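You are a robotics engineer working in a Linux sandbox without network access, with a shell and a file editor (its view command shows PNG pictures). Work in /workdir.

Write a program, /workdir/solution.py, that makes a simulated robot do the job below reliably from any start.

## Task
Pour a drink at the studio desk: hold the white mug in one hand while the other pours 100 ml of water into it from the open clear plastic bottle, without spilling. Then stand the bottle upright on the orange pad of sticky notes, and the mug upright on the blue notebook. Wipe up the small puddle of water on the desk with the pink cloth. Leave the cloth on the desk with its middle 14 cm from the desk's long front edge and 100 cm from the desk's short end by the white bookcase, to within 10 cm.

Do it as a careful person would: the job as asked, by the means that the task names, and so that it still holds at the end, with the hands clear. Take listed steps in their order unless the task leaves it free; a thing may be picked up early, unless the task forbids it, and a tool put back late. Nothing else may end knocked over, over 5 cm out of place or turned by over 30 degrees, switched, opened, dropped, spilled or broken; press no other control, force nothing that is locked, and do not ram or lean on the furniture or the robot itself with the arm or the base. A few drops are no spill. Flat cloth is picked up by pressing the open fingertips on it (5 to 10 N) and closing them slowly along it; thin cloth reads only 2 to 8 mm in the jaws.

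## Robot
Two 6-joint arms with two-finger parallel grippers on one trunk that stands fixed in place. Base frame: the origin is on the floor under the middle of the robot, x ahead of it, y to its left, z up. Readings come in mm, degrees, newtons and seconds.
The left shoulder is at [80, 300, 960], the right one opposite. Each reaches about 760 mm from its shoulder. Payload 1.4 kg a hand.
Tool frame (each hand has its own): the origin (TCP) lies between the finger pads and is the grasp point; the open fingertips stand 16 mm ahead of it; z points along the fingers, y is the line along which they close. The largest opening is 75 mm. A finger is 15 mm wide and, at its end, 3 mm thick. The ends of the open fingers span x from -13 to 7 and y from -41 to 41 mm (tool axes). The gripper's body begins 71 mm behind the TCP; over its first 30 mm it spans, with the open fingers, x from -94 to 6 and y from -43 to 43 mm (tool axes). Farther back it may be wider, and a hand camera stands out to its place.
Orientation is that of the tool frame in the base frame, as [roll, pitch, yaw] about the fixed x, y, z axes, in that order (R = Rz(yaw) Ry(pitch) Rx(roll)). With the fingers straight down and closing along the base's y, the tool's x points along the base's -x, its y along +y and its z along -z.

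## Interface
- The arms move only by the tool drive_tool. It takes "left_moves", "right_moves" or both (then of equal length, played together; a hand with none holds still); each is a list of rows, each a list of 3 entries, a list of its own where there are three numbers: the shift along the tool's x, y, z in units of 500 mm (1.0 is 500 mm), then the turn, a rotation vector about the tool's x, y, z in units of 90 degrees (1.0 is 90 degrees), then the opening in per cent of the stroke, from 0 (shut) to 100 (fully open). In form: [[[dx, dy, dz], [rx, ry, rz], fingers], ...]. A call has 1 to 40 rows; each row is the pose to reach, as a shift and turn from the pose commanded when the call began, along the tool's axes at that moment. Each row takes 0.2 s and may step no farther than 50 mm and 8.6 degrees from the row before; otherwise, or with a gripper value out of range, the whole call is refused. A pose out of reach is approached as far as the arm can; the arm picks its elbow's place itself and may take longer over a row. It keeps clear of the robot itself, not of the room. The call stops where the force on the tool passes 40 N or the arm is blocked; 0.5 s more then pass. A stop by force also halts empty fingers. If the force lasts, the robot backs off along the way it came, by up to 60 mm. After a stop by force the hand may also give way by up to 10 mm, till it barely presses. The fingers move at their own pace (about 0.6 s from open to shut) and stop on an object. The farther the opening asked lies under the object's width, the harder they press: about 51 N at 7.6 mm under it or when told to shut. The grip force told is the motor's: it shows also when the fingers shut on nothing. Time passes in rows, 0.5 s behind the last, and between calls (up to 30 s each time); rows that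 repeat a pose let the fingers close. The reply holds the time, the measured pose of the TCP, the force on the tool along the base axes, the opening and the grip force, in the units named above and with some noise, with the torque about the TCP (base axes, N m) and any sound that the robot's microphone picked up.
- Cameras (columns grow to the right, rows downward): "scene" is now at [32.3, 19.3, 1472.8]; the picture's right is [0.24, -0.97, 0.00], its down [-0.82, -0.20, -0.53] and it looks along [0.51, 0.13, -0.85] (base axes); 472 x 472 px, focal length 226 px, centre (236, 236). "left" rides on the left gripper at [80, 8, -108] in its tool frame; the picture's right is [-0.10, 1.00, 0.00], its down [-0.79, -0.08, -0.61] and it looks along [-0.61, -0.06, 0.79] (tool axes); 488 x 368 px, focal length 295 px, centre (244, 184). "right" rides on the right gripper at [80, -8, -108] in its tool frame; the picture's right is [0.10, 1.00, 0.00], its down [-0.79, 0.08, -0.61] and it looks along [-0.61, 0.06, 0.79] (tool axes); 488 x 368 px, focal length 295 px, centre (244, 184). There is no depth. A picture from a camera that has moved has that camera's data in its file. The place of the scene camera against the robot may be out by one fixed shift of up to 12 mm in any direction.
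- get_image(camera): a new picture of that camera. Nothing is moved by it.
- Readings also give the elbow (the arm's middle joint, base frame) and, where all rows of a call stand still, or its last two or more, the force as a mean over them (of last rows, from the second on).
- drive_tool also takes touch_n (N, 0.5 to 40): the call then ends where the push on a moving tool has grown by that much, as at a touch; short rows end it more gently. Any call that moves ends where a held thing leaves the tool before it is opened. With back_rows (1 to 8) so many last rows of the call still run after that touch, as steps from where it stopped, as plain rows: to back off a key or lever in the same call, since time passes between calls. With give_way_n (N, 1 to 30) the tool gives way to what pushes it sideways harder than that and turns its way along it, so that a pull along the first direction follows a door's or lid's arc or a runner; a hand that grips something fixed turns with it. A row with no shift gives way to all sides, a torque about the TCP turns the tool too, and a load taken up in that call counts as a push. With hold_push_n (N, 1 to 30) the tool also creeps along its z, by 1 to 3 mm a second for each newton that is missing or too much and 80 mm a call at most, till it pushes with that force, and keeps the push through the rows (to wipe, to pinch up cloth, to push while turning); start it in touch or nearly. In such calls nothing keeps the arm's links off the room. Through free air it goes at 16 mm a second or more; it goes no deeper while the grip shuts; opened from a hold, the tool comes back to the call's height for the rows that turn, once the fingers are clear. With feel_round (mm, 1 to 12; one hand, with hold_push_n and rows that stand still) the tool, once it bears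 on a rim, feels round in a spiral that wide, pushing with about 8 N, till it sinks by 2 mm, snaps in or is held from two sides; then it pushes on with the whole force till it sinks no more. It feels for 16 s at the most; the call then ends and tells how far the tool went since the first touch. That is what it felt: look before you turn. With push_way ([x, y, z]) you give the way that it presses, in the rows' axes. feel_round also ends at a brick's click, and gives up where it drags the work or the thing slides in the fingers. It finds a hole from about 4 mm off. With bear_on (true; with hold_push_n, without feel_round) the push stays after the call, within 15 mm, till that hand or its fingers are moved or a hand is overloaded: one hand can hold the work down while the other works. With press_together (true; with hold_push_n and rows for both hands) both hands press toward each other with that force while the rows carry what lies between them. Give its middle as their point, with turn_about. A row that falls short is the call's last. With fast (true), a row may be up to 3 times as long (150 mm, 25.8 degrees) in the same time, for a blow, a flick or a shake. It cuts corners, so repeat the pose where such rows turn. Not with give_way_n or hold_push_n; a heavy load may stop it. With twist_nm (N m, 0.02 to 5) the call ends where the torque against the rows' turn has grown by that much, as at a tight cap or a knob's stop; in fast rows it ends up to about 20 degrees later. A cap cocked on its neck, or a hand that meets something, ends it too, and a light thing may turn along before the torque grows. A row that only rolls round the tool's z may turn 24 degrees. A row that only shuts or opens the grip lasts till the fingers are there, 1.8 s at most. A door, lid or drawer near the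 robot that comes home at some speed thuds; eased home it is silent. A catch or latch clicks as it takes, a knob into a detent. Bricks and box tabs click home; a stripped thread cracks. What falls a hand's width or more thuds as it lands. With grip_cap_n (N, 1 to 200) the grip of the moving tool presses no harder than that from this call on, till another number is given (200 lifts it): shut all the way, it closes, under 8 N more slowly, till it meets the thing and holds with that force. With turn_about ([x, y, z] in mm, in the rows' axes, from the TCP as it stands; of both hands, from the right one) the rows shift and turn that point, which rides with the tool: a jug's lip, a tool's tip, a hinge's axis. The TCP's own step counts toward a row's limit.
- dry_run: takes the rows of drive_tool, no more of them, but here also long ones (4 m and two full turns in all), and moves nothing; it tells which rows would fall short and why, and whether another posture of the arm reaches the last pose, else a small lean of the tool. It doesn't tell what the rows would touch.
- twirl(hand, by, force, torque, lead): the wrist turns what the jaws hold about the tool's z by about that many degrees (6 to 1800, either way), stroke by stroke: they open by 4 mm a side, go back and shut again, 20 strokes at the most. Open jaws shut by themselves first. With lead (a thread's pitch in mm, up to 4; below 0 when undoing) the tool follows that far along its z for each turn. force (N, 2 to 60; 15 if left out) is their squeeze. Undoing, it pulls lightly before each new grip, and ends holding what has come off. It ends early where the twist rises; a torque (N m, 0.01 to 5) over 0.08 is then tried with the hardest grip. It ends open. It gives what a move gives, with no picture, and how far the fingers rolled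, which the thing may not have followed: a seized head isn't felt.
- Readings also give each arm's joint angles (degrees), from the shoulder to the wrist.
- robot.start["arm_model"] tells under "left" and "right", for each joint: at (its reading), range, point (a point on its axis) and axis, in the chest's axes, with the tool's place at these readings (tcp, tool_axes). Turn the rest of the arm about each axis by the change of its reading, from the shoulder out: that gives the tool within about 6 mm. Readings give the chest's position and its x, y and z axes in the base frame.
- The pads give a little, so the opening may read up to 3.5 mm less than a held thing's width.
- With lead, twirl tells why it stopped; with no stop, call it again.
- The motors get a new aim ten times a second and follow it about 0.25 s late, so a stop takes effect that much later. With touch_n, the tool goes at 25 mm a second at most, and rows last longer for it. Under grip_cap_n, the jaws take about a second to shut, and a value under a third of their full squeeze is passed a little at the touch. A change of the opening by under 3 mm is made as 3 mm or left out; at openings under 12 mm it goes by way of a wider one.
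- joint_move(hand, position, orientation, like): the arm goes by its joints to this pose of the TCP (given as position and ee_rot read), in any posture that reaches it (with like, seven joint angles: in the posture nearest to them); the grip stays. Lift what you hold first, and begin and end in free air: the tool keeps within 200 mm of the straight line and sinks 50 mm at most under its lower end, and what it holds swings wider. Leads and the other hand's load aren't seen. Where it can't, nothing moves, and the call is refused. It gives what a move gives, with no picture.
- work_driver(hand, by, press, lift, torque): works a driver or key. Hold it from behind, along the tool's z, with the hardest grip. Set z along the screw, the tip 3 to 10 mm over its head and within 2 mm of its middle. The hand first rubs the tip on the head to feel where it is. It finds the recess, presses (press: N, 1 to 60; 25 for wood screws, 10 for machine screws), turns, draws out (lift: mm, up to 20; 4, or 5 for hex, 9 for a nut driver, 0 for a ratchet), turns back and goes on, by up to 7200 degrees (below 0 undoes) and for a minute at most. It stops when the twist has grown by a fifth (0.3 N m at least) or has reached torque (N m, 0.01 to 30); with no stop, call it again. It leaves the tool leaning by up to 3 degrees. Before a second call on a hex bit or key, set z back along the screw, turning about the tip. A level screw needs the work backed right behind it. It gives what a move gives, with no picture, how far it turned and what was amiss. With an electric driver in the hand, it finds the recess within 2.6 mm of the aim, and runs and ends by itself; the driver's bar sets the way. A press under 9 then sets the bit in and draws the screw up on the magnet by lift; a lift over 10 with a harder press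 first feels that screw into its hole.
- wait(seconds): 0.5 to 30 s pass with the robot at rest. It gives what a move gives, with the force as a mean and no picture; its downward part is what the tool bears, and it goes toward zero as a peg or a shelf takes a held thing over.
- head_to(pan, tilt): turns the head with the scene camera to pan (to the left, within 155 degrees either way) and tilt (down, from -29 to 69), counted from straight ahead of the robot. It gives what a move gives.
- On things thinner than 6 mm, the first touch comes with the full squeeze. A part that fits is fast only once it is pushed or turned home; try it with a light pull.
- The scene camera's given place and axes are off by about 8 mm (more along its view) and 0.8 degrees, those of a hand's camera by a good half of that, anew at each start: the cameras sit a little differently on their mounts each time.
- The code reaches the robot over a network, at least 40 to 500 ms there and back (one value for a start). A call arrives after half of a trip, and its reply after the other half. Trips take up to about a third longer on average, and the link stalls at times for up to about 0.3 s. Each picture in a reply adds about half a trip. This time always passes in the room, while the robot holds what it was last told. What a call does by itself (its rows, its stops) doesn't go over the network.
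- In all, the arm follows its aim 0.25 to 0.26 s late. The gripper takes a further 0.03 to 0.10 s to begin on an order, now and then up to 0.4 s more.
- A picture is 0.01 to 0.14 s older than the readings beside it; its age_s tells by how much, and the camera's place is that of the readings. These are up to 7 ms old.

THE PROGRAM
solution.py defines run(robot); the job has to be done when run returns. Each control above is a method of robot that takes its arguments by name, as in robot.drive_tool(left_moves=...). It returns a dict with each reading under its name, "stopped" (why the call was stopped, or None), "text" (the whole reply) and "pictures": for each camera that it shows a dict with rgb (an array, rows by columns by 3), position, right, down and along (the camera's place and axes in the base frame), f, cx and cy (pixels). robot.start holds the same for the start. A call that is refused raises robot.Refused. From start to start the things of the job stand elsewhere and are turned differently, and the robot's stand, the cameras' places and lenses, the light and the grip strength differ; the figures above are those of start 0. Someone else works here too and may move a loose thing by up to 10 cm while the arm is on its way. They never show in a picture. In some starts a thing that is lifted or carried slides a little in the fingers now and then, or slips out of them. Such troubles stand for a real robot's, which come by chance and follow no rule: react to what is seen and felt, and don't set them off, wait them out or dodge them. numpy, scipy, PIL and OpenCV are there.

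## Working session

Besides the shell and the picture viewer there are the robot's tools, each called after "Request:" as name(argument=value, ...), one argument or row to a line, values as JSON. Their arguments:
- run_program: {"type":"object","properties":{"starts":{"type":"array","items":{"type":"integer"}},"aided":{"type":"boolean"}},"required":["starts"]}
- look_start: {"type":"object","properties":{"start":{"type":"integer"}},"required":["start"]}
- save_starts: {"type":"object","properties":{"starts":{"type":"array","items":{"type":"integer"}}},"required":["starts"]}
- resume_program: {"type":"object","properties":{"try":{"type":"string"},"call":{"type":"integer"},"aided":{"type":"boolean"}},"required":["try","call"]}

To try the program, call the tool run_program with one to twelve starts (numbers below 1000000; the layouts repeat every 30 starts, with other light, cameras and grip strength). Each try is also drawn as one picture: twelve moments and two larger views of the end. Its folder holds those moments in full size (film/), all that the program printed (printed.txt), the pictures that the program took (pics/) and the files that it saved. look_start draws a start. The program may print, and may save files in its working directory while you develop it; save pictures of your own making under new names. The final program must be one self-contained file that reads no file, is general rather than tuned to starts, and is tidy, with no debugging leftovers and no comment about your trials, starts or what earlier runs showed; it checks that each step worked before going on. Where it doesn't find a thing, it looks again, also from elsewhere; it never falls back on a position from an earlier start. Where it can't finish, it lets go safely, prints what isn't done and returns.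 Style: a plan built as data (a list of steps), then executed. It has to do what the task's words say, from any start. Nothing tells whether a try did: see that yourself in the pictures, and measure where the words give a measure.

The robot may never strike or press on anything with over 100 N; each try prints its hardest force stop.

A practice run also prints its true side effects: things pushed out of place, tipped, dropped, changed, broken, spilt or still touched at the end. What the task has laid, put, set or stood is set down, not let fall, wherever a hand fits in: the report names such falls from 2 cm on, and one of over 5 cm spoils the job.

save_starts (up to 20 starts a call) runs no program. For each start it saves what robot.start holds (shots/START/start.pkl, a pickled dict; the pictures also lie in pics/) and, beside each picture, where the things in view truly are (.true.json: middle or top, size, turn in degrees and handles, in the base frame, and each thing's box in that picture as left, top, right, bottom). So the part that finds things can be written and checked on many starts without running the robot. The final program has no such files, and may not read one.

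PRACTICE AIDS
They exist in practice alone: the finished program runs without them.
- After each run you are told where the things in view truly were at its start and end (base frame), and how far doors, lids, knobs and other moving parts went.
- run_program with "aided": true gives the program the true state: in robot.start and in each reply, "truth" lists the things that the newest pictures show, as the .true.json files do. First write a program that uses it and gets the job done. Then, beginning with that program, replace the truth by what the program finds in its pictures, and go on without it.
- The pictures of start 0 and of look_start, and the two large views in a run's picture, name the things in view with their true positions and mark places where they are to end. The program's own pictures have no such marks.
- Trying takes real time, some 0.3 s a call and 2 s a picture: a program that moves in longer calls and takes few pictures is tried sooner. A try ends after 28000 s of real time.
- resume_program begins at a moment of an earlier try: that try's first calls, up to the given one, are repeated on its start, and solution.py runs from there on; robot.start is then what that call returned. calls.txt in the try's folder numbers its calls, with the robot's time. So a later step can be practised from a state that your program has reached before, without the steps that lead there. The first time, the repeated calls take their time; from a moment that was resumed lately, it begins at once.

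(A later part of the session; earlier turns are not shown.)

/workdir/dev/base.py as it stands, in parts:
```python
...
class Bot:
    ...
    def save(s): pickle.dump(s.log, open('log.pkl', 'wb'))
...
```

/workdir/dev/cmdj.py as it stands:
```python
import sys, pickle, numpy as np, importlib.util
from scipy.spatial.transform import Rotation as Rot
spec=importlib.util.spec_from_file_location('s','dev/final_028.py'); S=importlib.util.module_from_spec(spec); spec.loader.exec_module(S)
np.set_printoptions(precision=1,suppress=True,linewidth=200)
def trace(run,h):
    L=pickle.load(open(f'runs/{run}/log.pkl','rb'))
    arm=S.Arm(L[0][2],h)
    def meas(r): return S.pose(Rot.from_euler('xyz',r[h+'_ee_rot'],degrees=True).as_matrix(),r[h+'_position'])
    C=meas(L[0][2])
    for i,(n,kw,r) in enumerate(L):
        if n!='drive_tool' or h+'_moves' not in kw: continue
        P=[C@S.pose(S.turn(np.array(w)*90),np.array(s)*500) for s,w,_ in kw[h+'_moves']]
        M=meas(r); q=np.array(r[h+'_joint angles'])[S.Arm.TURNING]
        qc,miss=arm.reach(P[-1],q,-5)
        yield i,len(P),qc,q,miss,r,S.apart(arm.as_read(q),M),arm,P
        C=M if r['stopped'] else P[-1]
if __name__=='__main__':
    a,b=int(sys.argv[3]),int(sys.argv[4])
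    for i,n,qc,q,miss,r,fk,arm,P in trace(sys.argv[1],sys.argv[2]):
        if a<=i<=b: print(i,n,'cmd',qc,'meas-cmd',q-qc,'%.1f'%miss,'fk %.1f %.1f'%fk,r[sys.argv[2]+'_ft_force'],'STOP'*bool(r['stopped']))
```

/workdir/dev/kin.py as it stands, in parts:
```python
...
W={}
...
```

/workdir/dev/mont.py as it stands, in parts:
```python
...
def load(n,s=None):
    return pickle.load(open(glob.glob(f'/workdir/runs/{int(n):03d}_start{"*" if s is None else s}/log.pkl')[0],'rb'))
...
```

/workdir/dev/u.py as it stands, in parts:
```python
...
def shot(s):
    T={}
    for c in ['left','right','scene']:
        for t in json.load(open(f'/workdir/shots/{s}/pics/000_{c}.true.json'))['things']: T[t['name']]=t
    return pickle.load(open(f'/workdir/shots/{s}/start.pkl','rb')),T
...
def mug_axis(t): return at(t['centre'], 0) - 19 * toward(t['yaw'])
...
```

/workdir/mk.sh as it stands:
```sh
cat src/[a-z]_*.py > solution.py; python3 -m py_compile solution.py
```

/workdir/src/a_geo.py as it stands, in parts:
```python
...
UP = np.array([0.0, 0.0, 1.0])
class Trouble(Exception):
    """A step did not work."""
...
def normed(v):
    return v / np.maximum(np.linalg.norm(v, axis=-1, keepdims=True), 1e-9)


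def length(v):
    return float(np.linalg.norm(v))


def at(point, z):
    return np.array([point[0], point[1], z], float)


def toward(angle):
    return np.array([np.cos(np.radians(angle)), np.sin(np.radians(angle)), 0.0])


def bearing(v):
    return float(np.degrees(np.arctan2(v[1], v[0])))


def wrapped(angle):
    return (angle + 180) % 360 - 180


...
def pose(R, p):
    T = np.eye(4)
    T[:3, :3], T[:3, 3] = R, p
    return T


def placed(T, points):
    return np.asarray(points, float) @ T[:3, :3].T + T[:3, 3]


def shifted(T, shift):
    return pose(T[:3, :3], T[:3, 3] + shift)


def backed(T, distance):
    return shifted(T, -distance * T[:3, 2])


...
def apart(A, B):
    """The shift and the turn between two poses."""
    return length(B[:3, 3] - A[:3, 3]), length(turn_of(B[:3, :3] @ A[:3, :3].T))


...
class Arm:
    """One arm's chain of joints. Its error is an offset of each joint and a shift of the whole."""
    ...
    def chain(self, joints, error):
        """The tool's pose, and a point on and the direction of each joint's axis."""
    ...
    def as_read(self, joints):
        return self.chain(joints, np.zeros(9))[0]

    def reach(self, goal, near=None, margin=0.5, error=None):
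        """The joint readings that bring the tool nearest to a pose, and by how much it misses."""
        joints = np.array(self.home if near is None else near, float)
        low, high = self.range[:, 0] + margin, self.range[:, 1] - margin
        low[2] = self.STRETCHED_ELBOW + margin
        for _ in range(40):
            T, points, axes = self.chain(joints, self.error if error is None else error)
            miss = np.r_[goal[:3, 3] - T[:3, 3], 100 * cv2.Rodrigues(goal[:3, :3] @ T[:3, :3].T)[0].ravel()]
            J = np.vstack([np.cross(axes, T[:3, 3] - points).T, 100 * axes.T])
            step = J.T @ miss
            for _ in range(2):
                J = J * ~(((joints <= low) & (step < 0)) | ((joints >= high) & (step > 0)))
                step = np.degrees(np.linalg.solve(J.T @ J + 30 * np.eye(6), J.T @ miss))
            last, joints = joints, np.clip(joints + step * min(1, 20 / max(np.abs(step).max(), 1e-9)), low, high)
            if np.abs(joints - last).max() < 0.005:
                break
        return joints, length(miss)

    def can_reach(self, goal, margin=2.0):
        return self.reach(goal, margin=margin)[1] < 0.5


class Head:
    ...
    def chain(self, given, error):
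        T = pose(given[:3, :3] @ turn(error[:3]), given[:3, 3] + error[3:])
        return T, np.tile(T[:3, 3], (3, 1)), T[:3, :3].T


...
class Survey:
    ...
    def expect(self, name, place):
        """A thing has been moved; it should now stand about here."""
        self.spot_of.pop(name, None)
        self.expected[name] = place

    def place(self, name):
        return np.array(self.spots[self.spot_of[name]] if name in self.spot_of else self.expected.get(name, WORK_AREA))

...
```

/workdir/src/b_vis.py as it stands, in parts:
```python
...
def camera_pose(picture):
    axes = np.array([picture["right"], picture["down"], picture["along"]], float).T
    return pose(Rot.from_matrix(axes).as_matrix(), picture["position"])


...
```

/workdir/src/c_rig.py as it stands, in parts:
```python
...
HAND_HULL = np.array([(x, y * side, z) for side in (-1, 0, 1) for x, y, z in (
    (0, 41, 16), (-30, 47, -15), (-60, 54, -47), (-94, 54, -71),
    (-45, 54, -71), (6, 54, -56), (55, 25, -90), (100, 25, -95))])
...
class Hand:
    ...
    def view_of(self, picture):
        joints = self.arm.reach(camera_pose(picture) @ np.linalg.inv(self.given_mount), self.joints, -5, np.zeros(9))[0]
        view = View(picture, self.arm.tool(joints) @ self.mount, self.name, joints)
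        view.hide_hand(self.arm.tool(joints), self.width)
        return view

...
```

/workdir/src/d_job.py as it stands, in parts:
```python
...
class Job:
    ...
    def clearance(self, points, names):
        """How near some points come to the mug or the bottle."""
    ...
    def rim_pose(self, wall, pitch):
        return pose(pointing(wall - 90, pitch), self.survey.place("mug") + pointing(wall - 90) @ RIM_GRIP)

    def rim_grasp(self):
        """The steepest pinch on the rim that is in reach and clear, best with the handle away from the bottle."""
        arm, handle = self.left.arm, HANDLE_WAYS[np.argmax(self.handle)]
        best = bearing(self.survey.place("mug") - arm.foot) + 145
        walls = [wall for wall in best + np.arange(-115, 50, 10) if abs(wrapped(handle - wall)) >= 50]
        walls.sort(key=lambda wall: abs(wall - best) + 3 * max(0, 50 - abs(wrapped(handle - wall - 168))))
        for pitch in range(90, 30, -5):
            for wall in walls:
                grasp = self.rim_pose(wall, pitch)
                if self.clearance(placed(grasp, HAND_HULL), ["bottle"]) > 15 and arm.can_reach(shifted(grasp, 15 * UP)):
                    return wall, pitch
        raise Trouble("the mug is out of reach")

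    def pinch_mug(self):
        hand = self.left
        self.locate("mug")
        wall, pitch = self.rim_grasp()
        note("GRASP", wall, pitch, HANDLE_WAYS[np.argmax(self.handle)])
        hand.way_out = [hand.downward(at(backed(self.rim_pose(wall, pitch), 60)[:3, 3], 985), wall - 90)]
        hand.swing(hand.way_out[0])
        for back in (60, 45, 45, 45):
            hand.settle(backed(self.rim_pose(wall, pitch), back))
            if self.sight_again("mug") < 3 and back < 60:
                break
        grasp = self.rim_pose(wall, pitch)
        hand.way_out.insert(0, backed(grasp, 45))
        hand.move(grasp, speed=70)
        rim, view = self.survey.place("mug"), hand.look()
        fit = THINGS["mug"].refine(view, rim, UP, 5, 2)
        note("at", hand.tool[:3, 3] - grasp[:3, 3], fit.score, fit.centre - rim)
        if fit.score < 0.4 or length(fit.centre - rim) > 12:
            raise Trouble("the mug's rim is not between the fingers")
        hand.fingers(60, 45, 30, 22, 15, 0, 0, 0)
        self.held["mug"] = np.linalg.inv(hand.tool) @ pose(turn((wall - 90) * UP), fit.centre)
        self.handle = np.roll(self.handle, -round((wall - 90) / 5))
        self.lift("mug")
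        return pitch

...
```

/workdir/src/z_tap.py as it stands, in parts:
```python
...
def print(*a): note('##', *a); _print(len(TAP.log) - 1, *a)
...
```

Request:
resume_program(
  try="031_start170",
  call=14,
)

```text
start 170: the program ran to its end; ended at 73 s after 21 calls; force stops 0; side effects: none; picture: runs/033_start170/film.png
truly, at the start (base frame, mm): mug middle [483.0, 20.0, 797.0], turned 107.0 degrees; water bottle middle [760.0, -84.0, 856.0], turned 12.0 degrees; sticky notes middle [612.0, -190.0, 755.0], turned -64.0 degrees; blue notebook middle [358.0, 196.0, 758.0], turned 107.0 degrees; pink microfibre cloth middle [516.0, 594.0, 756.0], its own corners [[428.0, 523.0, 752.0], [438.0, 519.0, 754.0], [440.0, 519.0, 757.0], [434.0, 533.0, 763.0]], 28% lying open; desk side leaf top [785.0, -233.0, 750.0], turned -45.0 degrees; notebook cover middle [358.0, 197.0, 767.0], turned to -0.0 degrees (shut 0.0, open 178.0); ratchet screwdriver middle [295.0, 398.0, 768.0], turned -123.0 degrees; knob controller middle [234.0, 618.0, 832.0], turned -46.0 degrees; controller stand middle [242.0, 621.0, 820.0], turned -45.0 degrees; battery charger middle [771.0, 92.0, 765.0], turned -45.0 degrees
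truly, at the end (base frame, mm): mug middle [483.0, 20.0, 797.0], turned 107.0 degrees; water bottle middle [760.0, -84.0, 856.0], turned 12.0 degrees; sticky notes middle [612.0, -190.0, 755.0], turned -64.0 degrees; blue notebook middle [358.0, 196.0, 758.0], turned 107.0 degrees; pink microfibre cloth middle [516.0, 594.0, 756.0], its own corners [[428.0, 523.0, 752.0], [438.0, 519.0, 754.0], [440.0, 519.0, 757.0], [434.0, 533.0, 763.0]], 28% lying open; desk side leaf top [785.0, -233.0, 750.0], turned -45.0 degrees; notebook cover middle [358.0, 197.0, 767.0], turned to -0.0 degrees (shut 0.0, open 178.0); battery charger middle [771.0, 92.0, 765.0], turned -45.0 degrees; battery charger plug middle [822.0, 143.0, 760.0], turned -45.0 degrees; ratchet screwdriver middle [295.0, 398.0, 768.0], turned -123.0 degrees; marker pen middle [827.0, 262.0, 759.0], turned 43.0 degrees
truly, parts that move: notebook cover turns from 0 (shut) to 178 (open) degrees: -0 at the start, -0 to -0 on the way, -0 at the end; bit case lid turns from 0 (shut) to 150 (open) degrees: -0 at the start, -0 to -0 on the way, -0 at the end; fourth encoder knob turns from -140 (shut) to 140 (open) degrees: -0 at the start, -0 to -0 on the way, -0 at the end; eighth encoder knob turns from -140 (shut) to 140 (open) degrees: -0 at the start, -0 to -0 on the way, -0 at the end; third encoder knob turns from -140 (shut) to 140 (open) degrees: -0 at the start, -0 to -0 on the way, -0 at the end; twelfth encoder knob turns from -140 (shut) to 140 (open) degrees: -0 at the start, -0 to -0 on the way, -0 at the end; seventh encoder knob turns from -140 (shut) to 140 (open) degrees: -0 at the start, -0 to -0 on the way, -0 at the end
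every row is in reach
[30, 40, 42.4, 66] [-0.3  0.1  0.3  0.  -0.6 -0.2] [2.0, 0.2, 1.6] 
[30, 40, 42.4, 74] [-0.2 -0.1  0.8 -0.9 -0.3 -0.1] [2.7, -0.6, 1.4] 
[30, 40, 42.4, 80] [-0.1  0.1  0.7 -0.9 -0.2 -0.1] [-5.5, 3.5, -4.5] 
[30, 40, 42.4, 86] [-0.2  0.4 -0.7 -6.5 -0.1  0. ] [-6.9, 4.0, -6.7] 
[30, 25, 68, 66] [0.  0.6 0.  0.3 0.1 0.1] [5.6, -3.3, 2.8] 
[30, 25, 68, 74] [ 0.   0.3  0.4 -0.5 -0.1  0.1] [7.3, -5.0, 3.8] 
[30, 25, 68, 80] [ 0.   0.3  0.4 -0.3 -0.1  0. ] [0.7, -0.6, 0.8] 
[30, 25, 68, 86] [ 0.   0.3  0.1 -3.3 -0.2  0.1] [1.6, -0.6, -1.3] 
[0, 40, 42.4, 66] [ 0.1 -0.9  1.6 -0.6  0.1 -0.3] [-0.7, -0.5, -0.5] 
[0, 40, 42.4, 74] [ 0.1 -0.7  1.1 -1.   0.1 -0.1] [8.9, 0.2, 3.7] 
[0, 40, 42.4, 80] [ 0.1 -0.6  0.6 -2.   0.1 -0.1] [-9.8, -0.3, -6.0] 
[0, 40, 42.4, 86] [ 0.1 -0.4  0.5 -7.4  0.1  0. ] [-3.6, -0.1, -3.8] 
[-20, 40, 42.4, 66] [ 0.  -0.2 -0.1  0.2  0.1 -0.4] [-7.3, -3.7, -4.8] 
[-20, 40, 42.4, 74] [ 0.  -0.1 -0.2 -0.2 -0.1 -0.2] [0.5, 0.0, -0.5] 
[-20, 40, 42.4, 80] [-0.1  0.  -0.3 -1.7  0.  -0.2] [4.2, 1.9, 2.4] 
[-20, 40, 42.4, 86] [ 0.   0.3 -0.4 -7.1  0.  -0.2] [1.3, 0.8, -1.0] 
[30, 50, 32, 66] [-0.2 -0.3 -0.6 -0.3 -0.1  0.4] [-11.2, 5.8, -5.2] 
[30, 50, 32, 74] [ 0.  -0.4 -0.2  0.1 -0.2  0. ] [-11.8, 7.5, -3.5] 
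[30, 50, 32, 80] [ 0.1  0.  -0.6 -4.7 -0.1  0. ] [6.0, -4.7, 0.7] 
[30, 50, 32, 86] [  0.1   0.1  -1.1 -11.   -0.1   0.1] [-2.7, 2.3, -5.3]
```

```bash
cd /workdir
cat > dev/truej.py <<'E'
import sys,re,glob; sys.path.insert(0,'dev')
from cmdj import *
def err(run,h):
    l=[x for x in open(f'runs/{run}/notes.txt') if f'LEARN {h}' in x][-1]
    return np.array(l.rsplit('[',1)[1].strip().strip(']').split(),float)
def true_joints(arm,q,e):
    arm.STRETCHED_ELBOW=10
    return arm.reach(arm.chain(q,e)[0],q,-20+20,np.zeros(9))
if __name__=='__main__':
    L=pickle.load(open('runs/031_start170/log.pkl','rb')); arm=S.Arm(L[0][2],'left'); arm.range=arm.range+[-30,30]
    e=err('031_start170','left')
    for q in ([30,40.4,41.7,79.5],[30,25.3,68.1,82.7],[0,39.6,42.9,78.6],[-20,40.3,42,78.9],[30,50.1,30.9,75],[-25,16,82,82.4],[31.3,66.2,29.5,69],[31.3,65.5,20.7,68.9]):
        print(q,*true_joints(arm,np.array(q+[90,0],float),e))
    for el in (8,10,12,14,16,18,20,25,30,40):
        T,p,a=arm.chain(np.array([0,40,el,60,90,0.]),np.zeros(9)); print(el,round(S.length(p[3]-p[1]),1),end='; ')
    print()
    import collections
    B=collections.defaultdict(list)
    for d in sorted(glob.glob('runs/02[56]_*')+glob.glob('runs/01[67]_*')):
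        try: e=err(d[5:],'left')
        except Exception as x: continue
        top=[]
        for i,n,qc,q,miss,r,fk,arm,P in trace(d[5:],'left'):
            a2=S.Arm.__new__(S.Arm); a2.__dict__=dict(arm.__dict__); a2.range=arm.range+[-30,30]
            t,m=true_joints(a2,q,e); top.append((t[3],q[3],t[2],q[2],(q-qc)[3]))
        top=np.array(top); k=np.argmax(top[:,0])
        print(d[5:],e,'max true wrist',top[k],'min true elbow %.1f read %.1f'%(top[:,2].min(),top[:,3].min()))
E
python3 dev/truej.py
```

```text
[30, 40.4, 41.7, 79.5] [29.3 49.7 27.5 90.1 91.9  0.1] 0.00022196973664713755
[30, 25.3, 68.1, 82.7] [29.2 30.6 62.4 88.8 92.1 -0. ] 0.004063849322643846
[0, 39.6, 42.9, 78.6] [ 0.5 49.3 28.  89.5 92.2  1.3] 0.00019478267391015886
[-20, 40.3, 42, 78.9] [-18.8  49.1  28.7  89.2  92.3   2. ] 0.0015547300108672082
[30, 50.1, 30.9, 75] [29.4 57.5 19.8 83.1 91.8  0.2] 2.8362170204385575
[-25, 16, 82, 82.4] [-23.2  20.5  78.   87.6  91.9   2.6] 0.001785721100243658
[31.3, 66.2, 29.5, 69] [30.7 77.1 10.  81.2 92.   0.1] 34.20485801421157
[31.3, 65.5, 20.7, 68.9] [30.7 73.7 10.  78.3 91.8  0.2] 8.705043066620746
8 515.6; 10 515.9; 12 516.2; 14 516.2; 16 516.1; 18 515.9; 20 515.5; 25 513.7; 30 511.0; 40 502.8; 
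016_start21 [-0.4  0.6  0.2  1.9 -3.3 -2.4  9.1  5.2 -0.3] max true wrist [95.6 84.2 13.8 33.6 -3. ] min true elbow 13.8 read 32.9
016_start3 [ 0.3  0.7  0.1  0.  -0.4 -0.3  2.   2.   0.1] max true wrist [90.  88.1 21.2 24.8  0.7] min true elbow 21.2 read 24.8
016_start7 [-0.   1.2  0.1  1.   0.9 -1.4  5.5 -3.7  2.4] max true wrist [91.9 83.9 13.8 28.3 -9.1] min true elbow 10.0 read 19.2
016_start8 [ 0.8 -0.   0.1  0.1 -0.6 -1.4 -0.2  5.2 -5.4] max true wrist [84.7 85.9 70.3 68.6 -0.4] min true elbow 35.8 read 37.8
017_start18 [ 1.   2.1 -0.1  0.7 -1.3 -0.1  4.9  9.3  6.2] max true wrist [90.1 86.8 34.8 38.4  0.4] min true elbow 10.0 read 17.9
017_start22 [ 0.4  0.6  0.  -0.9 -2.  -1.1 -3.6  8.  -1.8] max true wrist [85.4 87.2 68.9 67.  -0.5] min true elbow 35.9 read 28.3
017_start23 [-0.3  0.3  0.  -1.4  1.  -1.6 -5.  -3.3 -2.3] max true wrist [85.1 87.8 70.9 68.  -0.2] min true elbow 38.0 read 34.8
017_start25 [ 0.6  0.7 -0.   0.3  0.  -1.6  0.3  1.5 -0.7] max true wrist [86.5 86.3 67.3 67.2  0.5] min true elbow 19.6 read 17.1
017_start26 [ 0.4 -0.8  0.2 -2.7  2.  -2.6 -9.6 -5.7 -6.5] max true wrist [82.4 87.6 78.5 73.  -0.3] min true elbow 39.8 read 19.7
017_start4 [ 0.5  0.8  0.1  0.7  0.7  3.6  3.7  3.2 -0.3] max true wrist [90.  85.2 13.7 22.7 -0.6] min true elbow 13.7 read 14.9
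017_start6 [ -0.5   0.8  -0.3  -3.6  -0.6   1.9 -15.4   0.1   0. ] max true wrist [82.8 87.8 74.9 70.3 -0. ] min true elbow 40.8 read 25.3
017_start9 [-0.1  0.1 -0.1 -2.3 -1.5  1.8 -9.7  4.4 -4. ] max true wrist [83.8 87.8 72.6 69.2  0.4] min true elbow 34.2 read 17.4
025_start123 [-0.3  0.2  0.1  0.1 -0.9 -0.6  1.1 -0.2 -3.4] max true wrist [87.6 88.  27.2 26.8 -0.2] min true elbow 24.7 read 24.8
025_start125 [  0.8  -0.   -0.1  -3.8   2.5  -1.4 -15.3  -3.2  -5.1] max true wrist [81.4 87.5 83.2 77.3 -0.2] min true elbow 47.1 read 37.1
025_start128 [ 0.7 -0.8  0.1  0.3 -0.4 -1.9 -0.1  3.5 -8.1] max true wrist [85.7 87.5 69.2 66.6  0.1] min true elbow 54.7 read 54.5
025_start129 [-0.1 -0.1 -0.1 -2.3 -1.3  0.9 -9.3  2.4 -4.5] max true wrist [83.4 87.6 77.4 73.4 -0.3] min true elbow 44.5 read 34.1
025_start131 [-0.3 -0.3  0.2  2.7 -1.7  1.6 11.   5.5 -8. ] max true wrist [87.4 85.1 63.8 66.1 -0. ] min true elbow 43.0 read 51.1
025_start133 [ 0.2  0.7 -0.1  0.7  1.3 -0.8  2.1 -2.8 -0.6] max true wrist [91.5 85.2 13.8 25.4 -2.3] min true elbow 13.8 read 25.4
025_start140 [ 0.2  0.8 -0.   5.3  1.6 -0.3 20.7 -0.3 -4.5] max true wrist [90.6 79.2 28.4 43.1 -5.4] min true elbow 28.4 read 43.1
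025_start142 [ 1.   0.7 -0.  -0.7 -1.8 -1.3 -2.9  9.5 -2.1] max true wrist [86.2 87.8 68.  66.2 -0.1] min true elbow 53.6 read 54.2
025_start143 [ 0.3  0.6 -0.1 -1.9  1.1 -0.8 -7.  -1.3 -0.2] max true wrist [84.7 87.5 69.5 66.8 -0.2] min true elbow 28.3 read 19.2
025_start145 [ 0.4  0.5  0.   0.1 -0.2 -1.9  0.4  1.4 -0.5] max true wrist [85.9 85.9 69.1 69.1 -0. ] min true elbow 19.4 read 17.8
025_start146 [  0.1  -0.5   0.1  -2.9   2.2  -3.1 -11.6  -7.8  -6. ] max true wrist [81.5 86.8 83.  77.1  0.3] min true elbow 78.3 read 74.0
025_start149 [  0.6  -0.2  -0.1  -3.7  -0.9  -2.1 -15.4   3.1  -2.8] max true wrist [82.4 87.7 82.2 77.6 -0.1] min true elbow 45.7 read 28.9
026_start123 [-0.3  0.1  0.1  0.2 -0.8 -0.4  0.9  0.1 -4. ] max true wrist [86.8 87.6 29.  27.8 -0.4] min true elbow 27.4 read 26.3
026_start146 [  0.   -0.5   0.1  -2.7   1.9  -3.3 -10.2  -7.5  -5.6] max true wrist [82.6 87.9 71.9 66.2 -0.1] min true elbow 56.5 read 47.5
026_start149 [  0.5  -0.   -0.2  -3.8  -0.9  -1.9 -16.3   2.8  -2.5] max true wrist [82.  87.4 83.1 78.4 -0.3] min true elbow 46.6 read 29.8
```

```bash
cd /workdir
cat > /tmp/st.py <<'E'
import sys,glob; sys.path.insert(0,'dev')
from cmdj import *
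for h in ('left','right'):
    A=[];E=[]
    for d in sorted(glob.glob('runs/02[56]_*')+glob.glob('runs/01[67]_*')):
        for i,n,qc,q,miss,r,fk,arm,P in trace(d[5:],h):
            a=S.apart(arm.as_read(q),P[-1])
            if r[h+'_width']>73 and qc[3]<78 and qc[2]>40 and r[h+'_position'][2]>800 and not r['stopped']: A.append(a)
        E.append(a)
    print(h,len(A),np.percentile(A,[50,90,99,100],axis=0).T,'end',np.max(E,0))
E
python3 /tmp/st.py; cat dev/kinall.sh; wc -l dev/kin*.py; sed -n 1,200p dev/kin.py | cut -c1-200
```

```text
left 360 [[ 4.5  8.8 13.1 16.4]
 [ 0.7  1.2  2.3  3.3]] end [22.2  3. ]
right 392 [[ 4.6  8.9 12.3 39.2]
 [ 0.6  1.   1.3  1.5]] end [30.3  1.4]
(python3 dev/kin.py $1 $2 > /tmp/k1.txt 2>&1 & python3 dev/kin.py $(($1+$2)) $2 > /tmp/k2.txt 2>&1; wait); cat /tmp/k1.txt /tmp/k2.txt | grep -E "TROUBLE|Error" | sed -E "s/'(miss|JUMP|swing)[^']*',? ?//g" | cut -c1-130; cat /tmp/k1.txt /tmp/k2.txt | grep -oE "'(miss|JUMP|swing|SHORT) [^']*'" | sed -E "s/ [0-9]+'//" | sort | uniq -c;  cat /tmp/k1.txt /tmp/k2.txt | grep -oE "'miss [^']*'" | sort | uniq -c; cat /tmp/k1.txt /tmp/k2.txt | grep -oE "lean [0-9]+" | sort | uniq -c
86 dev/kin.py
# kinematic dry run of the whole job with perfect sight: python3 dev/kin.py FIRST COUNT
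exec(open('/workdir/dev/u.py').read())
import inspect, collections
def note(*a): pass
def keep(*a,**k): pass
def off(*a): return ''
def final_note(j): pass
class V:
    def without(s,b): return s
    camera='left'; reading=None; R=np.eye(3); p=np.zeros(3)
W={}
def caller(): return '>'.join(f.function for f in inspect.stack(0)[2:6][::-1] if f.function not in('settle','carry_out','<module>','one','mv','fol','sw'))
def fol(self,path,speed=0,touching=False):
    if len(path):
        P=np.array([self.joints,*path]); jump=np.abs(np.diff(P,axis=0)).max()
        if jump>30: W['log'].append(('JUMP',caller(),jump))
        a=np.array(self.link.reply[self.name+'_joint angles'],float); a[Arm.TURNING]=path[-1]; self.link.reply[self.name+'_joint angles']=a
    if self.name=='left' and 'mug' in W['job'].held and not W['job'].way_back==None: W['lean']=max(W['lean'],lean_of(W['job'].pose_of('mug')[:3,2]))
_move=Hand.move
def mv(self,*poses,**o):
    try: _move(self,*poses,**o)
    except Trouble: W['log'].append(('FAIL',caller(),99)); raise
    if poses:
        m=apart(self.tool,poses[-1])
        if m[0]>3 or m[1]>4: W['log'].append(('miss',caller(),max(m)))
_sw=Hand.swing
def sw(self,goal,**o):
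    _sw(self,goal,**o); m=apart(self.tool,goal)
    if m[0]>15 or m[1]>15: W['log'].append(('swing',caller(),max(m)))
Hand.follow=fol; Hand.move=mv; Hand.swing=sw; Hand.relax=lambda s:None; Hand.fingers=lambda s,*a,**k:None; Hand.look=lambda s:V(); Hand.bodies=lambda s:[]
Link.call=lambda s,*a,**k:{}
Round.refine=lambda s,v,c,a,*r: Fit(c,np.eye(3),1.0)
def puddle_evidence(v,P): return 0.6*np.exp(-np.linalg.norm(P-W['puddle'],axis=1)**2/900)*(not W['wiped'])
class J(Job):
    def scene(s): return V()
    def sight(s,v,name,reach):
        if name=='mug' and W['first']: s.handle=np.cos(np.radians(HANDLE_WAYS-W['yaw'])); W['first']=0
        return True
    def gripped(s,n): return True
    def check_grip(s,n,v=None):
        if n=='bottle' and W['slide'] is not None and s.right.weight: s.held[n]=s.held[n]@W['slide']; W['slide']=None
    def sight_neck(s,v,reach=0): s.miss=W['miss']; return True
    def hold_tilt(s,tilt,sec): W['tilt']=max(W['tilt'],tilt); return Job.hold_tilt(s,tilt,sec)
    def measure(s,v): return max(0,(W['tilt']-W['onset'])*25)
    def sight_cloth(s,v): return True
    def look_round(s): s.park(s.left); s.park(s.right)
    def learn_hands(s):
        for n in ('bottle','mug'):
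            for a in (-25,25,0): s.hand_for[n].swing(s.lookout(n,a))
            s.park(s.right)
    def release(s,n):
        Job.release(s,n)
        if n=='mug': s.handle=np.roll(s.handle,round(W['h']/5))
    def stand(s,n,p):
        W['h']=s.heading_of(n); d=length(p-s.survey.place(SUPPORTS[n]))
        if 1<d<30: W['log'].append(('SHORT',n,d))
        Job.stand(s,n,p)
    def wipe(s): W['wiped']=1; Job.wipe(s)
def one(k):
    rng=np.random.default_rng(k); S,T=shot(k%30); S=dict(S)
    class R: start=S; Refused=KeyError
    job=J(R); g=lambda n:np.array(T[n].get('centre',T[n].get('top')),float)
    for h in (job.left,job.right): h.arm.error=np.linalg.solve(np.linalg.cholesky(h.arm.prior.T@h.arm.prior).T,rng.standard_normal(9))
    leaf=g('desk side leaf'); Rz=turn(-45*UP); job.desk=pose(Rz,leaf+Rz@((590,-140,0)+rng.normal(0,1,3)*(15,7,0)))
    P={'mug':at(mug_axis(T['mug']),845),'bottle':at(g('water bottle'),750),'pad':at(g('sticky notes'),760),'notebook':at(g('blue notebook'),767),'cloth':at(leaf+(-269,827,0),760)}
    moved=rng.choice(['none','mug','mug','bottle','pad','notebook','cloth'])
    if moved!='none':
        for _ in range(100):
            q=P[moved]+rng.uniform(50,100)*toward(rng.uniform(0,360)); rad={'mug':55,'bottle':35,'pad':50,'notebook':105,'cloth':90}
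            if ((q-leaf)@Rz)[1]>-140+rad[moved] and all(length(at(q-P[o],0))>rad[o]+rad[moved]+5 for o in P if o!=moved): P[moved]=q; break
    for n in P: job.survey.expect(n,P[n])
    job.axes={'pad':turn(T['sticky notes']['yaw']*UP),'notebook':turn(T['blue notebook']['yaw']*UP)}
    sl=turn([0,rng.uniform(-6,6),0])
    W.update(job=job,log=[],first=1,yaw=T['mug']['yaw'],puddle=leaf+(-269,578,0)+rng.normal(0,6,3)*(1,1,0),wiped=0,tilt=0,onset=rng.uniform(83,92),lean=0,
             miss=np.array([10,-6,-6])+rng.normal(0,7,3),slide=pose(sl,(0,0,100-rng.uniform(0,8))-sl@(0,0,100)))
    take={'mug':job.take_mug,'bottle':job.take_bottle,'cloth':job.take_cloth}
    for st in PLAN:
        try:
            for n in st.holds:
                if n not in job.held: take[n]()
            getattr(job,st.act.__name__)()
        except Trouble as t: W['log'].append(('TROUBLE',st.what+': '+str(t),0)); break
    seen={}
    for a,b,c in W['log']: seen[a,b]=max(seen.get((a,b),0),c)
    if seen or W['lean']>6: print(k,k%30,moved,P[moved][:2] if moved!='none' else '',f"lean {W['lean']:.0f}",[f'{a} {b} {c:.0f}' for (a,b),c in seen.items()],flush=True)
for k in range(int(sys.argv[1]),int(sys.argv[1])+int(sys.argv[2])): one(k)
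```

```bash
cd /workdir && grep -n '\.reach(\|can_reach' src/*.py | cut -c1-170 && python3 - <<'E'
import re
p='src/a_geo.py'; s=open(p).read()
a=s.index('    def reach(self, goal'); b=s.index('    def can_reach')
old=s[a:b]
new=old.replace('def reach(self, goal, near=None, margin=0.5, error=None):','def solve(self, goal, near, margin, error):')
new=new.replace('"""The joint readings that bring the tool nearest to a pose, and by how much it misses."""','"""The angles that bring the tool of an arm with this error nearest to a pose, and by how much it misses."""')
new=new.replace('np.array(self.home if near is None else near, float)','np.array(near, float)')
new=new.replace('self.error if error is None else error','error')
new+='''    def reach(self, goal, near, margin=0.5):
        """The joint readings for a pose, and its miss. The limits hold for the true angles and for their readings."""
        angles, true_miss = self.solve(goal, near, margin, np.zeros(9))
        joints, read_miss = self.solve(self.as_read(angles), near, margin, self.error)
        return joints, true_miss + read_miss

'''
s=s[:a]+new+s[b:]
s=s.replace('return self.reach(goal, margin=margin)[1] < 0.5','return self.reach(goal, self.home, margin)[1] < 0.5')
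open(p,'w').write(s)
p='src/c_rig.py'; s=open(p).read()
s=s.replace('self.arm.reach(camera_pose(picture) @ np.linalg.inv(self.given_mount), self.joints, -5, np.zeros(9))','self.arm.solve(camera_pose(picture) @ np.linalg.inv(self.given_mount), self.joints, -5, np.zeros(9))')
open(p,'w').write(s)
E
cat dev/u.py | head -20 | cut -c1-160
cat > dev/pitch.py <<'E'
exec(open('/workdir/dev/u.py').read())
import collections
def note(*a): pass
def choose(job,ok):
    arm, handle = job.left.arm, HANDLE_WAYS[np.argmax(job.handle)]
    best = bearing(job.survey.place("mug") - arm.foot) + 145
    walls = [wall for wall in best + np.arange(-115, 50, 10) if abs(wrapped(handle - wall)) >= 50]
    walls.sort(key=lambda wall: abs(wall - best) + 3 * max(0, 50 - abs(wrapped(handle - wall - 168))))
    for pitch in range(90, 30, -5):
        for wall in walls:
            g = job.rim_pose(wall, pitch)
            if job.clearance(placed(g, HAND_HULL), ["bottle"]) > 15 and ok(arm,g): return pitch
out=lambda arm,g: normed(at(g[:3,3]-arm.foot,0))
crit={'old':lambda arm,g: arm.solve(shifted(g,15*UP),arm.home,2,arm.error)[1]<0.5,
 'true':lambda arm,g: arm.can_reach(shifted(g,15*UP)),
 'true+5':lambda arm,g: arm.can_reach(shifted(g,15*UP+5*out(arm,g))),
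 'true+back':lambda arm,g: arm.can_reach(shifted(g,15*UP)) and arm.can_reach(backed(g,45),0.5),
 'true+5+back':lambda arm,g: all(arm.can_reach(shifted(backed(g,b),5*out(arm,g)),0.5) for b in (0,45)) and arm.can_reach(shifted(g,15*UP)),}
res=collections.defaultdict(list)
for k in range(30):
    rng=np.random.default_rng(k); S,T=shot(k); S=dict(S)
    class R: start=S; Refused=KeyError
    job=Job(R); h=job.left; h.arm.error=np.linalg.solve(np.linalg.cholesky(h.arm.prior.T@h.arm.prior).T,rng.standard_normal(9))
    job.survey.expect('mug',at(mug_axis(T['mug']),845)); job.survey.expect('bottle',at(T['water bottle']['centre'],750))
    job.handle=np.cos(np.radians(HANDLE_WAYS-T['mug']['yaw']))
    for n,c in crit.items(): res[n].append(choose(job,c))
for n in res: print(f'{n:12}',*res[n],'regrasp',sum(p<80 for p in res[n]))
E
python3 dev/pitch.py
```

```text
src/a_geo.py:161:    def can_reach(self, goal, margin=2.0):
src/a_geo.py:162:        return self.reach(goal, margin=margin)[1] < 0.5
src/c_rig.py:61:        joints = self.arm.reach(camera_pose(picture) @ np.linalg.inv(self.given_mount), self.joints, -5, np.zeros(9))[0]
src/c_rig.py:82:            if all(self.arm.can_reach(shifted(T, spare * toward(way) + up * UP)) for up in (0, 40)):
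src/c_rig.py:151:                path.append(self.arm.reach(between(last, goal, (k + 1) / count), path[-1])[0])
src/c_rig.py:168:        self.follow(np.linspace(self.joints, self.arm.reach(goal, self.joints)[0], 13)[1:], **options)
src/d_job.py:231:        hand.settle(next(filter(hand.arm.can_reach, nearer), nearer[-1]), within=4, speed=70)
src/d_job.py:282:            if all(arm.can_reach(self.holding(name, at(place, z), heading), 0.5) for z in (middle[2], CARRY_Z)):
src/d_job.py:305:                if self.clearance(placed(grasp, HAND_HULL), ["bottle"]) > 15 and arm.can_reach(shifted(grasp, 15 * UP)):
import sys,json,time,pickle,glob; sys.path.insert(0,'/workdir/dev')
from mont import load,mont,lab,rect
for _f in sorted(glob.glob('/workdir/src/[a-y]_*.py')): exec(compile(open(_f).read(),_f,'exec'))
np.set_printoptions(precision=1, suppress=True, linewidth=200)
def truth(L,i):
    T={}
    for _,_,r in L[:i+1]:
        for t in r.get('truth') or []: T[t['name']]=t
    return T
def shot(s):
    T={}
    for c in ['left','right','scene']:
        for t in json.load(open(f'/workdir/shots/{s}/pics/000_{c}.true.json'))['things']: T[t['name']]=t
    return pickle.load(open(f'/workdir/shots/{s}/start.pkl','rb')),T
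def raw(p,c='scene'): return View(p,camera_pose(p),c,camera_pose(p))
def mug_axis(t): return at(t['centre'], 0) - 19 * toward(t['yaw'])
def dots(im,v,P,k,col=(0,0,255),r=16):
    for u in np.clip(v.project(np.asarray(P,float)),-1e4,1e4): cv2.circle(im,tuple(np.round(((u+.5)*k-.5)*16).astype(int)),r,col,-1,cv2.LINE_AA,4)
def show(im,v,shape,R,c,k,col=(0,0,255)):
    for P,*_ in shape.parts: dots(im,v,P@R.T+c,k,col)
old          90 90 90 80 90 90 90 65 90 90 90 90 90 90 90 90 90 90 70 90 90 90 90 90 90 85 90 85 90 90 regrasp 2
true         90 90 90 80 90 90 90 65 90 90 90 90 90 90 90 90 90 90 70 90 90 90 90 90 90 80 90 85 90 90 regrasp 2
true+5       90 90 90 80 90 90 90 65 90 90 90 90 90 75 90 90 90 90 70 90 90 90 90 90 90 75 90 85 90 90 regrasp 4
true+back    90 90 85 80 90 90 90 65 90 90 90 90 90 75 90 90 90 90 70 90 90 75 90 90 90 80 90 80 90 90 regrasp 4
true+5+back  90 90 85 80 90 90 90 65 90 90 90 90 90 75 90 90 90 90 70 90 90 75 90 90 90 75 90 80 90 90 regrasp 5
```

```bash
cd /workdir && python3 - <<'E'
p='src/d_job.py'; s=open(p).read()
a=s.index('    def rim_grasp'); b=s.index('    def pinch_mug')
new='''    def rim_grasp(self):
        """The steepest pinch on the rim that is in reach and clear, best with the handle away from the bottle."""
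        arm, handle = self.left.arm, HANDLE_WAYS[np.argmax(self.handle)]
        way = bearing(self.survey.place("mug") - arm.foot)
        walls = [wall for wall in way + np.arange(30, 195, 10) if abs(wrapped(handle - wall)) >= 50]
        walls.sort(key=lambda wall: abs(wall - way - 145) + 3 * max(0, 50 - abs(wrapped(handle - wall - 168))))
        for pitch in range(90, 30, -5):
            for wall in walls:
                grasp = self.rim_pose(wall, pitch)
                farther = shifted(grasp, 4 * toward(way))
                if (self.clearance(placed(grasp, HAND_HULL), ["bottle"]) > 15
                        and arm.can_reach(backed(farther, 45), 0.5) and arm.can_reach(shifted(farther, 15 * UP))):
                    return wall, pitch
        raise Trouble("the mug is out of reach")

'''
open(p,'w').write(s[:a]+new+s[b:])
p='dev/kin.py'; s=open(p).read()
s=s.replace("    def wipe(s):","""    def pinch_mug(s):
        p=Job.pinch_mug(s); W['pinch']=W.get('pinch',[])+[p]
        if len(W['pinch'])==2: W['log'].append(('SHORT',f'second pinch {p}',0))
        return p
    def wipe(s):""").replace("W.update(job=job,","W.update(pinch=[],job=job,")
open(p,'w').write(s)
E
nproc; time sh dev/kinall.sh 0 60
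```

```text
2
50 20 bottle [839.1 -51.9] lean 0 ['FAIL take_bottle 99', "TROUBLE pour 100 ml into the mug: a pose is out of the right arm's reac
51 21 bottle [796.   -3.3] lean 0 ['SHORT second pinch 90 0', 'FAIL take_bottle 99', "TROUBLE pour 100 ml into the mug: a pose is 
      5 'SHORT bottle
      1 'SHORT second pinch 80
      5 'SHORT second pinch 85
     17 'SHORT second pinch 90
      1 'miss take_bottle
      1 'miss take_bottle 7'
     28 lean 0
real	1m34.466s
user	2m59.321s
sys	0m0.275s
```

```bash
cd /workdir && sh mk.sh && python3 - <<'E'
import glob
from PIL import Image, ImageDraw
fs=sorted(glob.glob('runs/030_start164/pics/*_right.png'))[5:14]
M=Image.new('RGB',(3*366,3*276))
for k,f in enumerate(fs):
    i=Image.open(f).resize((366,276)); ImageDraw.Draw(i).text((4,4),f.split('/')[-1],fill='yellow'); M.paste(i,(366*(k%3),276*(k//3)))
M.save('m.png')
E
```

```text
(no output)
```

View /workdir/m.png

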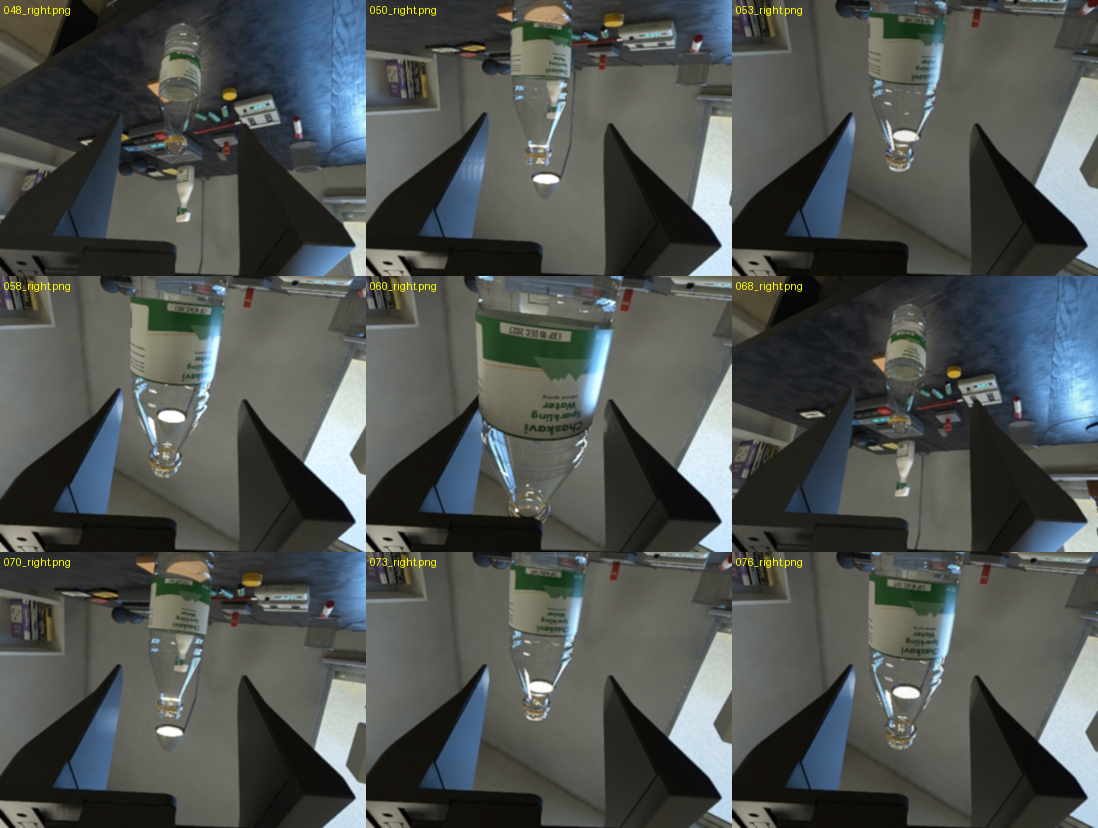

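Request:
run_program(
  starts=[170,164],
)

```text
start 170: the program ran to its end; ended at 397 s after 254 calls; force stops 0; side effects: none; picture: runs/034_start170/film.png
truly, at the start (base frame, mm): mug middle [483.0, 20.0, 797.0], turned 107.0 degrees; water bottle middle [760.0, -84.0, 856.0], turned 12.0 degrees; sticky notes middle [612.0, -190.0, 755.0], turned -64.0 degrees; blue notebook middle [358.0, 196.0, 758.0], turned 107.0 degrees; pink microfibre cloth middle [516.0, 594.0, 756.0], its own corners [[428.0, 523.0, 752.0], [438.0, 519.0, 754.0], [440.0, 519.0, 757.0], [434.0, 533.0, 763.0]], 28% lying open; desk side leaf top [785.0, -233.0, 750.0], turned -45.0 degrees; notebook cover middle [358.0, 197.0, 767.0], turned to -0.0 degrees (shut 0.0, open 178.0); ratchet screwdriver middle [295.0, 398.0, 768.0], turned -123.0 degrees; knob controller middle [234.0, 618.0, 832.0], turned -46.0 degrees; controller stand middle [242.0, 621.0, 820.0], turned -45.0 degrees; battery charger middle [771.0, 92.0, 765.0], turned -45.0 degrees
truly, at the end (base frame, mm): mug middle [357.0, 209.0, 815.0], turned 102.0 degrees; water bottle middle [622.0, -189.0, 866.0], turned 6.0 degrees; sticky notes middle [612.0, -190.0, 755.0], turned -64.0 degrees; blue notebook middle [358.0, 196.0, 758.0], turned 107.0 degrees; pink microfibre cloth middle [495.0, 38.0, 766.0], its own corners [[417.0, -20.0, 751.0], [418.0, -14.0, 755.0], [419.0, -16.0, 758.0], [417.0, 2.0, 761.0]], 18% lying open; desk side leaf top [785.0, -233.0, 750.0], turned -45.0 degrees; controller plug middle [308.0, 596.0, 856.0], turned 44.0 degrees; ratchet screwdriver middle [295.0, 398.0, 768.0], turned -123.0 degrees; bit case lid middle [290.0, 481.0, 763.0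], turned to -0.0 degrees (shut 0.0, open 150.0); bit case middle [290.0, 481.0, 756.0], turned -72.0 degrees; knob controller middle [234.0, 618.0, 832.0], turned -46.0 degrees; controller stand middle [242.0, 621.0, 820.0], turned -45.0 degrees; notebook cover middle [358.0, 197.0, 767.0], turned to -0.0 degrees (shut 0.0, open 178.0)
truly, parts that move: notebook cover turns from 0 (shut) to 178 (open) degrees: -0 at the start, -0 to -0 on the way, -0 at the end; delete key slides from 0 (shut) to 1 (open) mm: -0 at the start, -0 to -0 on the way, -0 at the end; enter key slides from 0 (shut) to 1 (open) mm: -0 at the start, -0 to -0 on the way, -0 at the end; second shift key slides from 0 (shut) to 1 (open) mm: -0 at the start, -0 to -0 on the way, -0 at the end; bit case lid turns from 0 (shut) to 150 (open) degrees: -0 at the start, -0 to -0 on the way, -0 at the end; charger switch slides from 0 (shut) to 10 (open) mm: 0 at the start, 0 to 0 on the way, 0 at the end; fourth encoder knob turns from -140 (shut) to 140 (open) degrees: -0 at the start, -0 to -0 on the way, -0 at the end; eighth encoder knob turns from -140 (shut) to 140 (open) degrees: -0 at the start, -0 to -0 on the way, -0 at the end
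254 Done; the mug holds about 103 ml.

start 164: the program ran to its end; ended at 317 s after 210 calls; force stops 0; side effects: none; picture: runs/034_start164/film.png
truly, at the start (base frame, mm): mug middle [407.0, 9.0, 797.0], turned -121.0 degrees; water bottle middle [569.0, -188.0, 856.0], turned -115.0 degrees; sticky notes middle [721.0, -182.0, 755.0], turned 40.0 degrees; blue notebook middle [263.0, 140.0, 758.0], turned 43.0 degrees; pink microfibre cloth middle [481.0, 558.0, 756.0], its own corners [[393.0, 487.0, 752.0], [403.0, 483.0, 754.0], [404.0, 483.0, 757.0], [399.0, 498.0, 763.0]], 28% lying open; desk side leaf top [750.0, -269.0, 750.0], turned -45.0 degrees; ratchet screwdriver middle [259.0, 363.0, 768.0], turned -123.0 degrees; bit case lid middle [255.0, 445.0, 763.0], turned to -0.0 degrees (shut 0.0, open 150.0); notebook cover middle [263.0, 140.0, 767.0], turned to -0.0 degrees (shut 0.0, open 178.0); bit case middle [255.0, 445.0, 756.0], turned -72.0 degrees; eleventh encoder knob middle [193.0, 560.0, 842.0], turned to -0.0 degrees (shut -140.0, open 140.0); seventh encoder knob middle [209.0, 575.0, 856.0], turned to -0.0 degrees (shut -140.0, open 140.0); third encoder knob middle [225.0, 591.0, 870.0], turned to -0.0 degrees (shut -140.0, open 140.0); knob controller middle [199.0, 583.0, 832.0], turned -46.0 degrees; controller stand middle [207.0, 586.0, 820.0], turned -45.0 degrees; fourteenth encoder knob middle [159.0, 562.0, 828.0], turned to -0.0 degrees (shut -140.0, open 140.0)
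truly, at the end (base frame, mm): mug middle [235.0, 138.0, 815.0], turned -114.0 degrees; water bottle middle [717.0, -187.0, 866.0], turned -119.0 degrees; sticky notes middle [721.0, -182.0, 755.0], turned 40.0 degrees; blue notebook middle [263.0, 140.0, 758.0], turned 43.0 degrees; pink microfibre cloth middle [456.0, 38.0, 767.0], its own corners [[404.0, 130.0, 760.0], [398.0, 118.0, 760.0], [397.0, 118.0, 766.0], [412.0, 118.0, 779.0]], 19% lying open; desk side leaf top [750.0, -269.0, 750.0], turned -45.0 degrees; controller plug middle [273.0, 561.0, 856.0], turned 44.0 degrees; fourth encoder knob middle [243.0, 573.0, 870.0], turned to -0.0 degrees (shut -140.0, open 140.0); eighth encoder knob middle [226.0, 557.0, 856.0], turned to -0.0 degrees (shut -140.0, open 140.0); twelfth encoder knob middle [210.0, 542.0, 842.0], turned to -0.0 degrees (shut -140.0, open 140.0); sixteenth encoder knob middle [194.0, 526.0, 828.0], turned to -0.0 degrees (shut -140.0, open 140.0); bit case lid middle [255.0, 445.0, 763.0], turned to -0.0 degrees (shut 0.0, open 150.0); bit case middle [255.0, 445.0, 756.0], turned -72.0 degrees; knob controller middle [199.0, 583.0, 832.0], turned -46.0 degrees; ratchet screwdriver middle [259.0, 363.0, 768.0], turned -123.0 degrees; spare lead plug middle [399.0, 542.0, 753.0], turned 61.0 degrees
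truly, parts that move: bit case lid turns from 0 (shut) to 150 (open) degrees: -0 at the start, -0 to -0 on the way, -0 at the end; notebook cover turns from 0 (shut) to 178 (open) degrees: -0 at the start, -0 to -0 on the way, -0 at the end; eleventh encoder knob turns from -140 (shut) to 140 (open) degrees: -0 at the start, -0 to -0 on the way, -0 at the end; seventh encoder knob turns from -140 (shut) to 140 (open) degrees: -0 at the start, -0 to -0 on the way, -0 at the end; third encoder knob turns from -140 (shut) to 140 (open) degrees: -0 at the start, -0 to -0 on the way, -0 at the end; fourteenth encoder knob turns from -140 (shut) to 140 (open) degrees: -0 at the start, -0 to -0 on the way, -0 at the end; second encoder knob turns from -140 (shut) to 140 (open) degrees: -0 at the start, -0 to -0 on the way, -0 at the end; sixth encoder knob turns from -140 (shut) to 140 (open) degrees: -0 at the start, -0 to -0 on the way, -0 at the end
210 Done; the mug holds about 98 ml.
```

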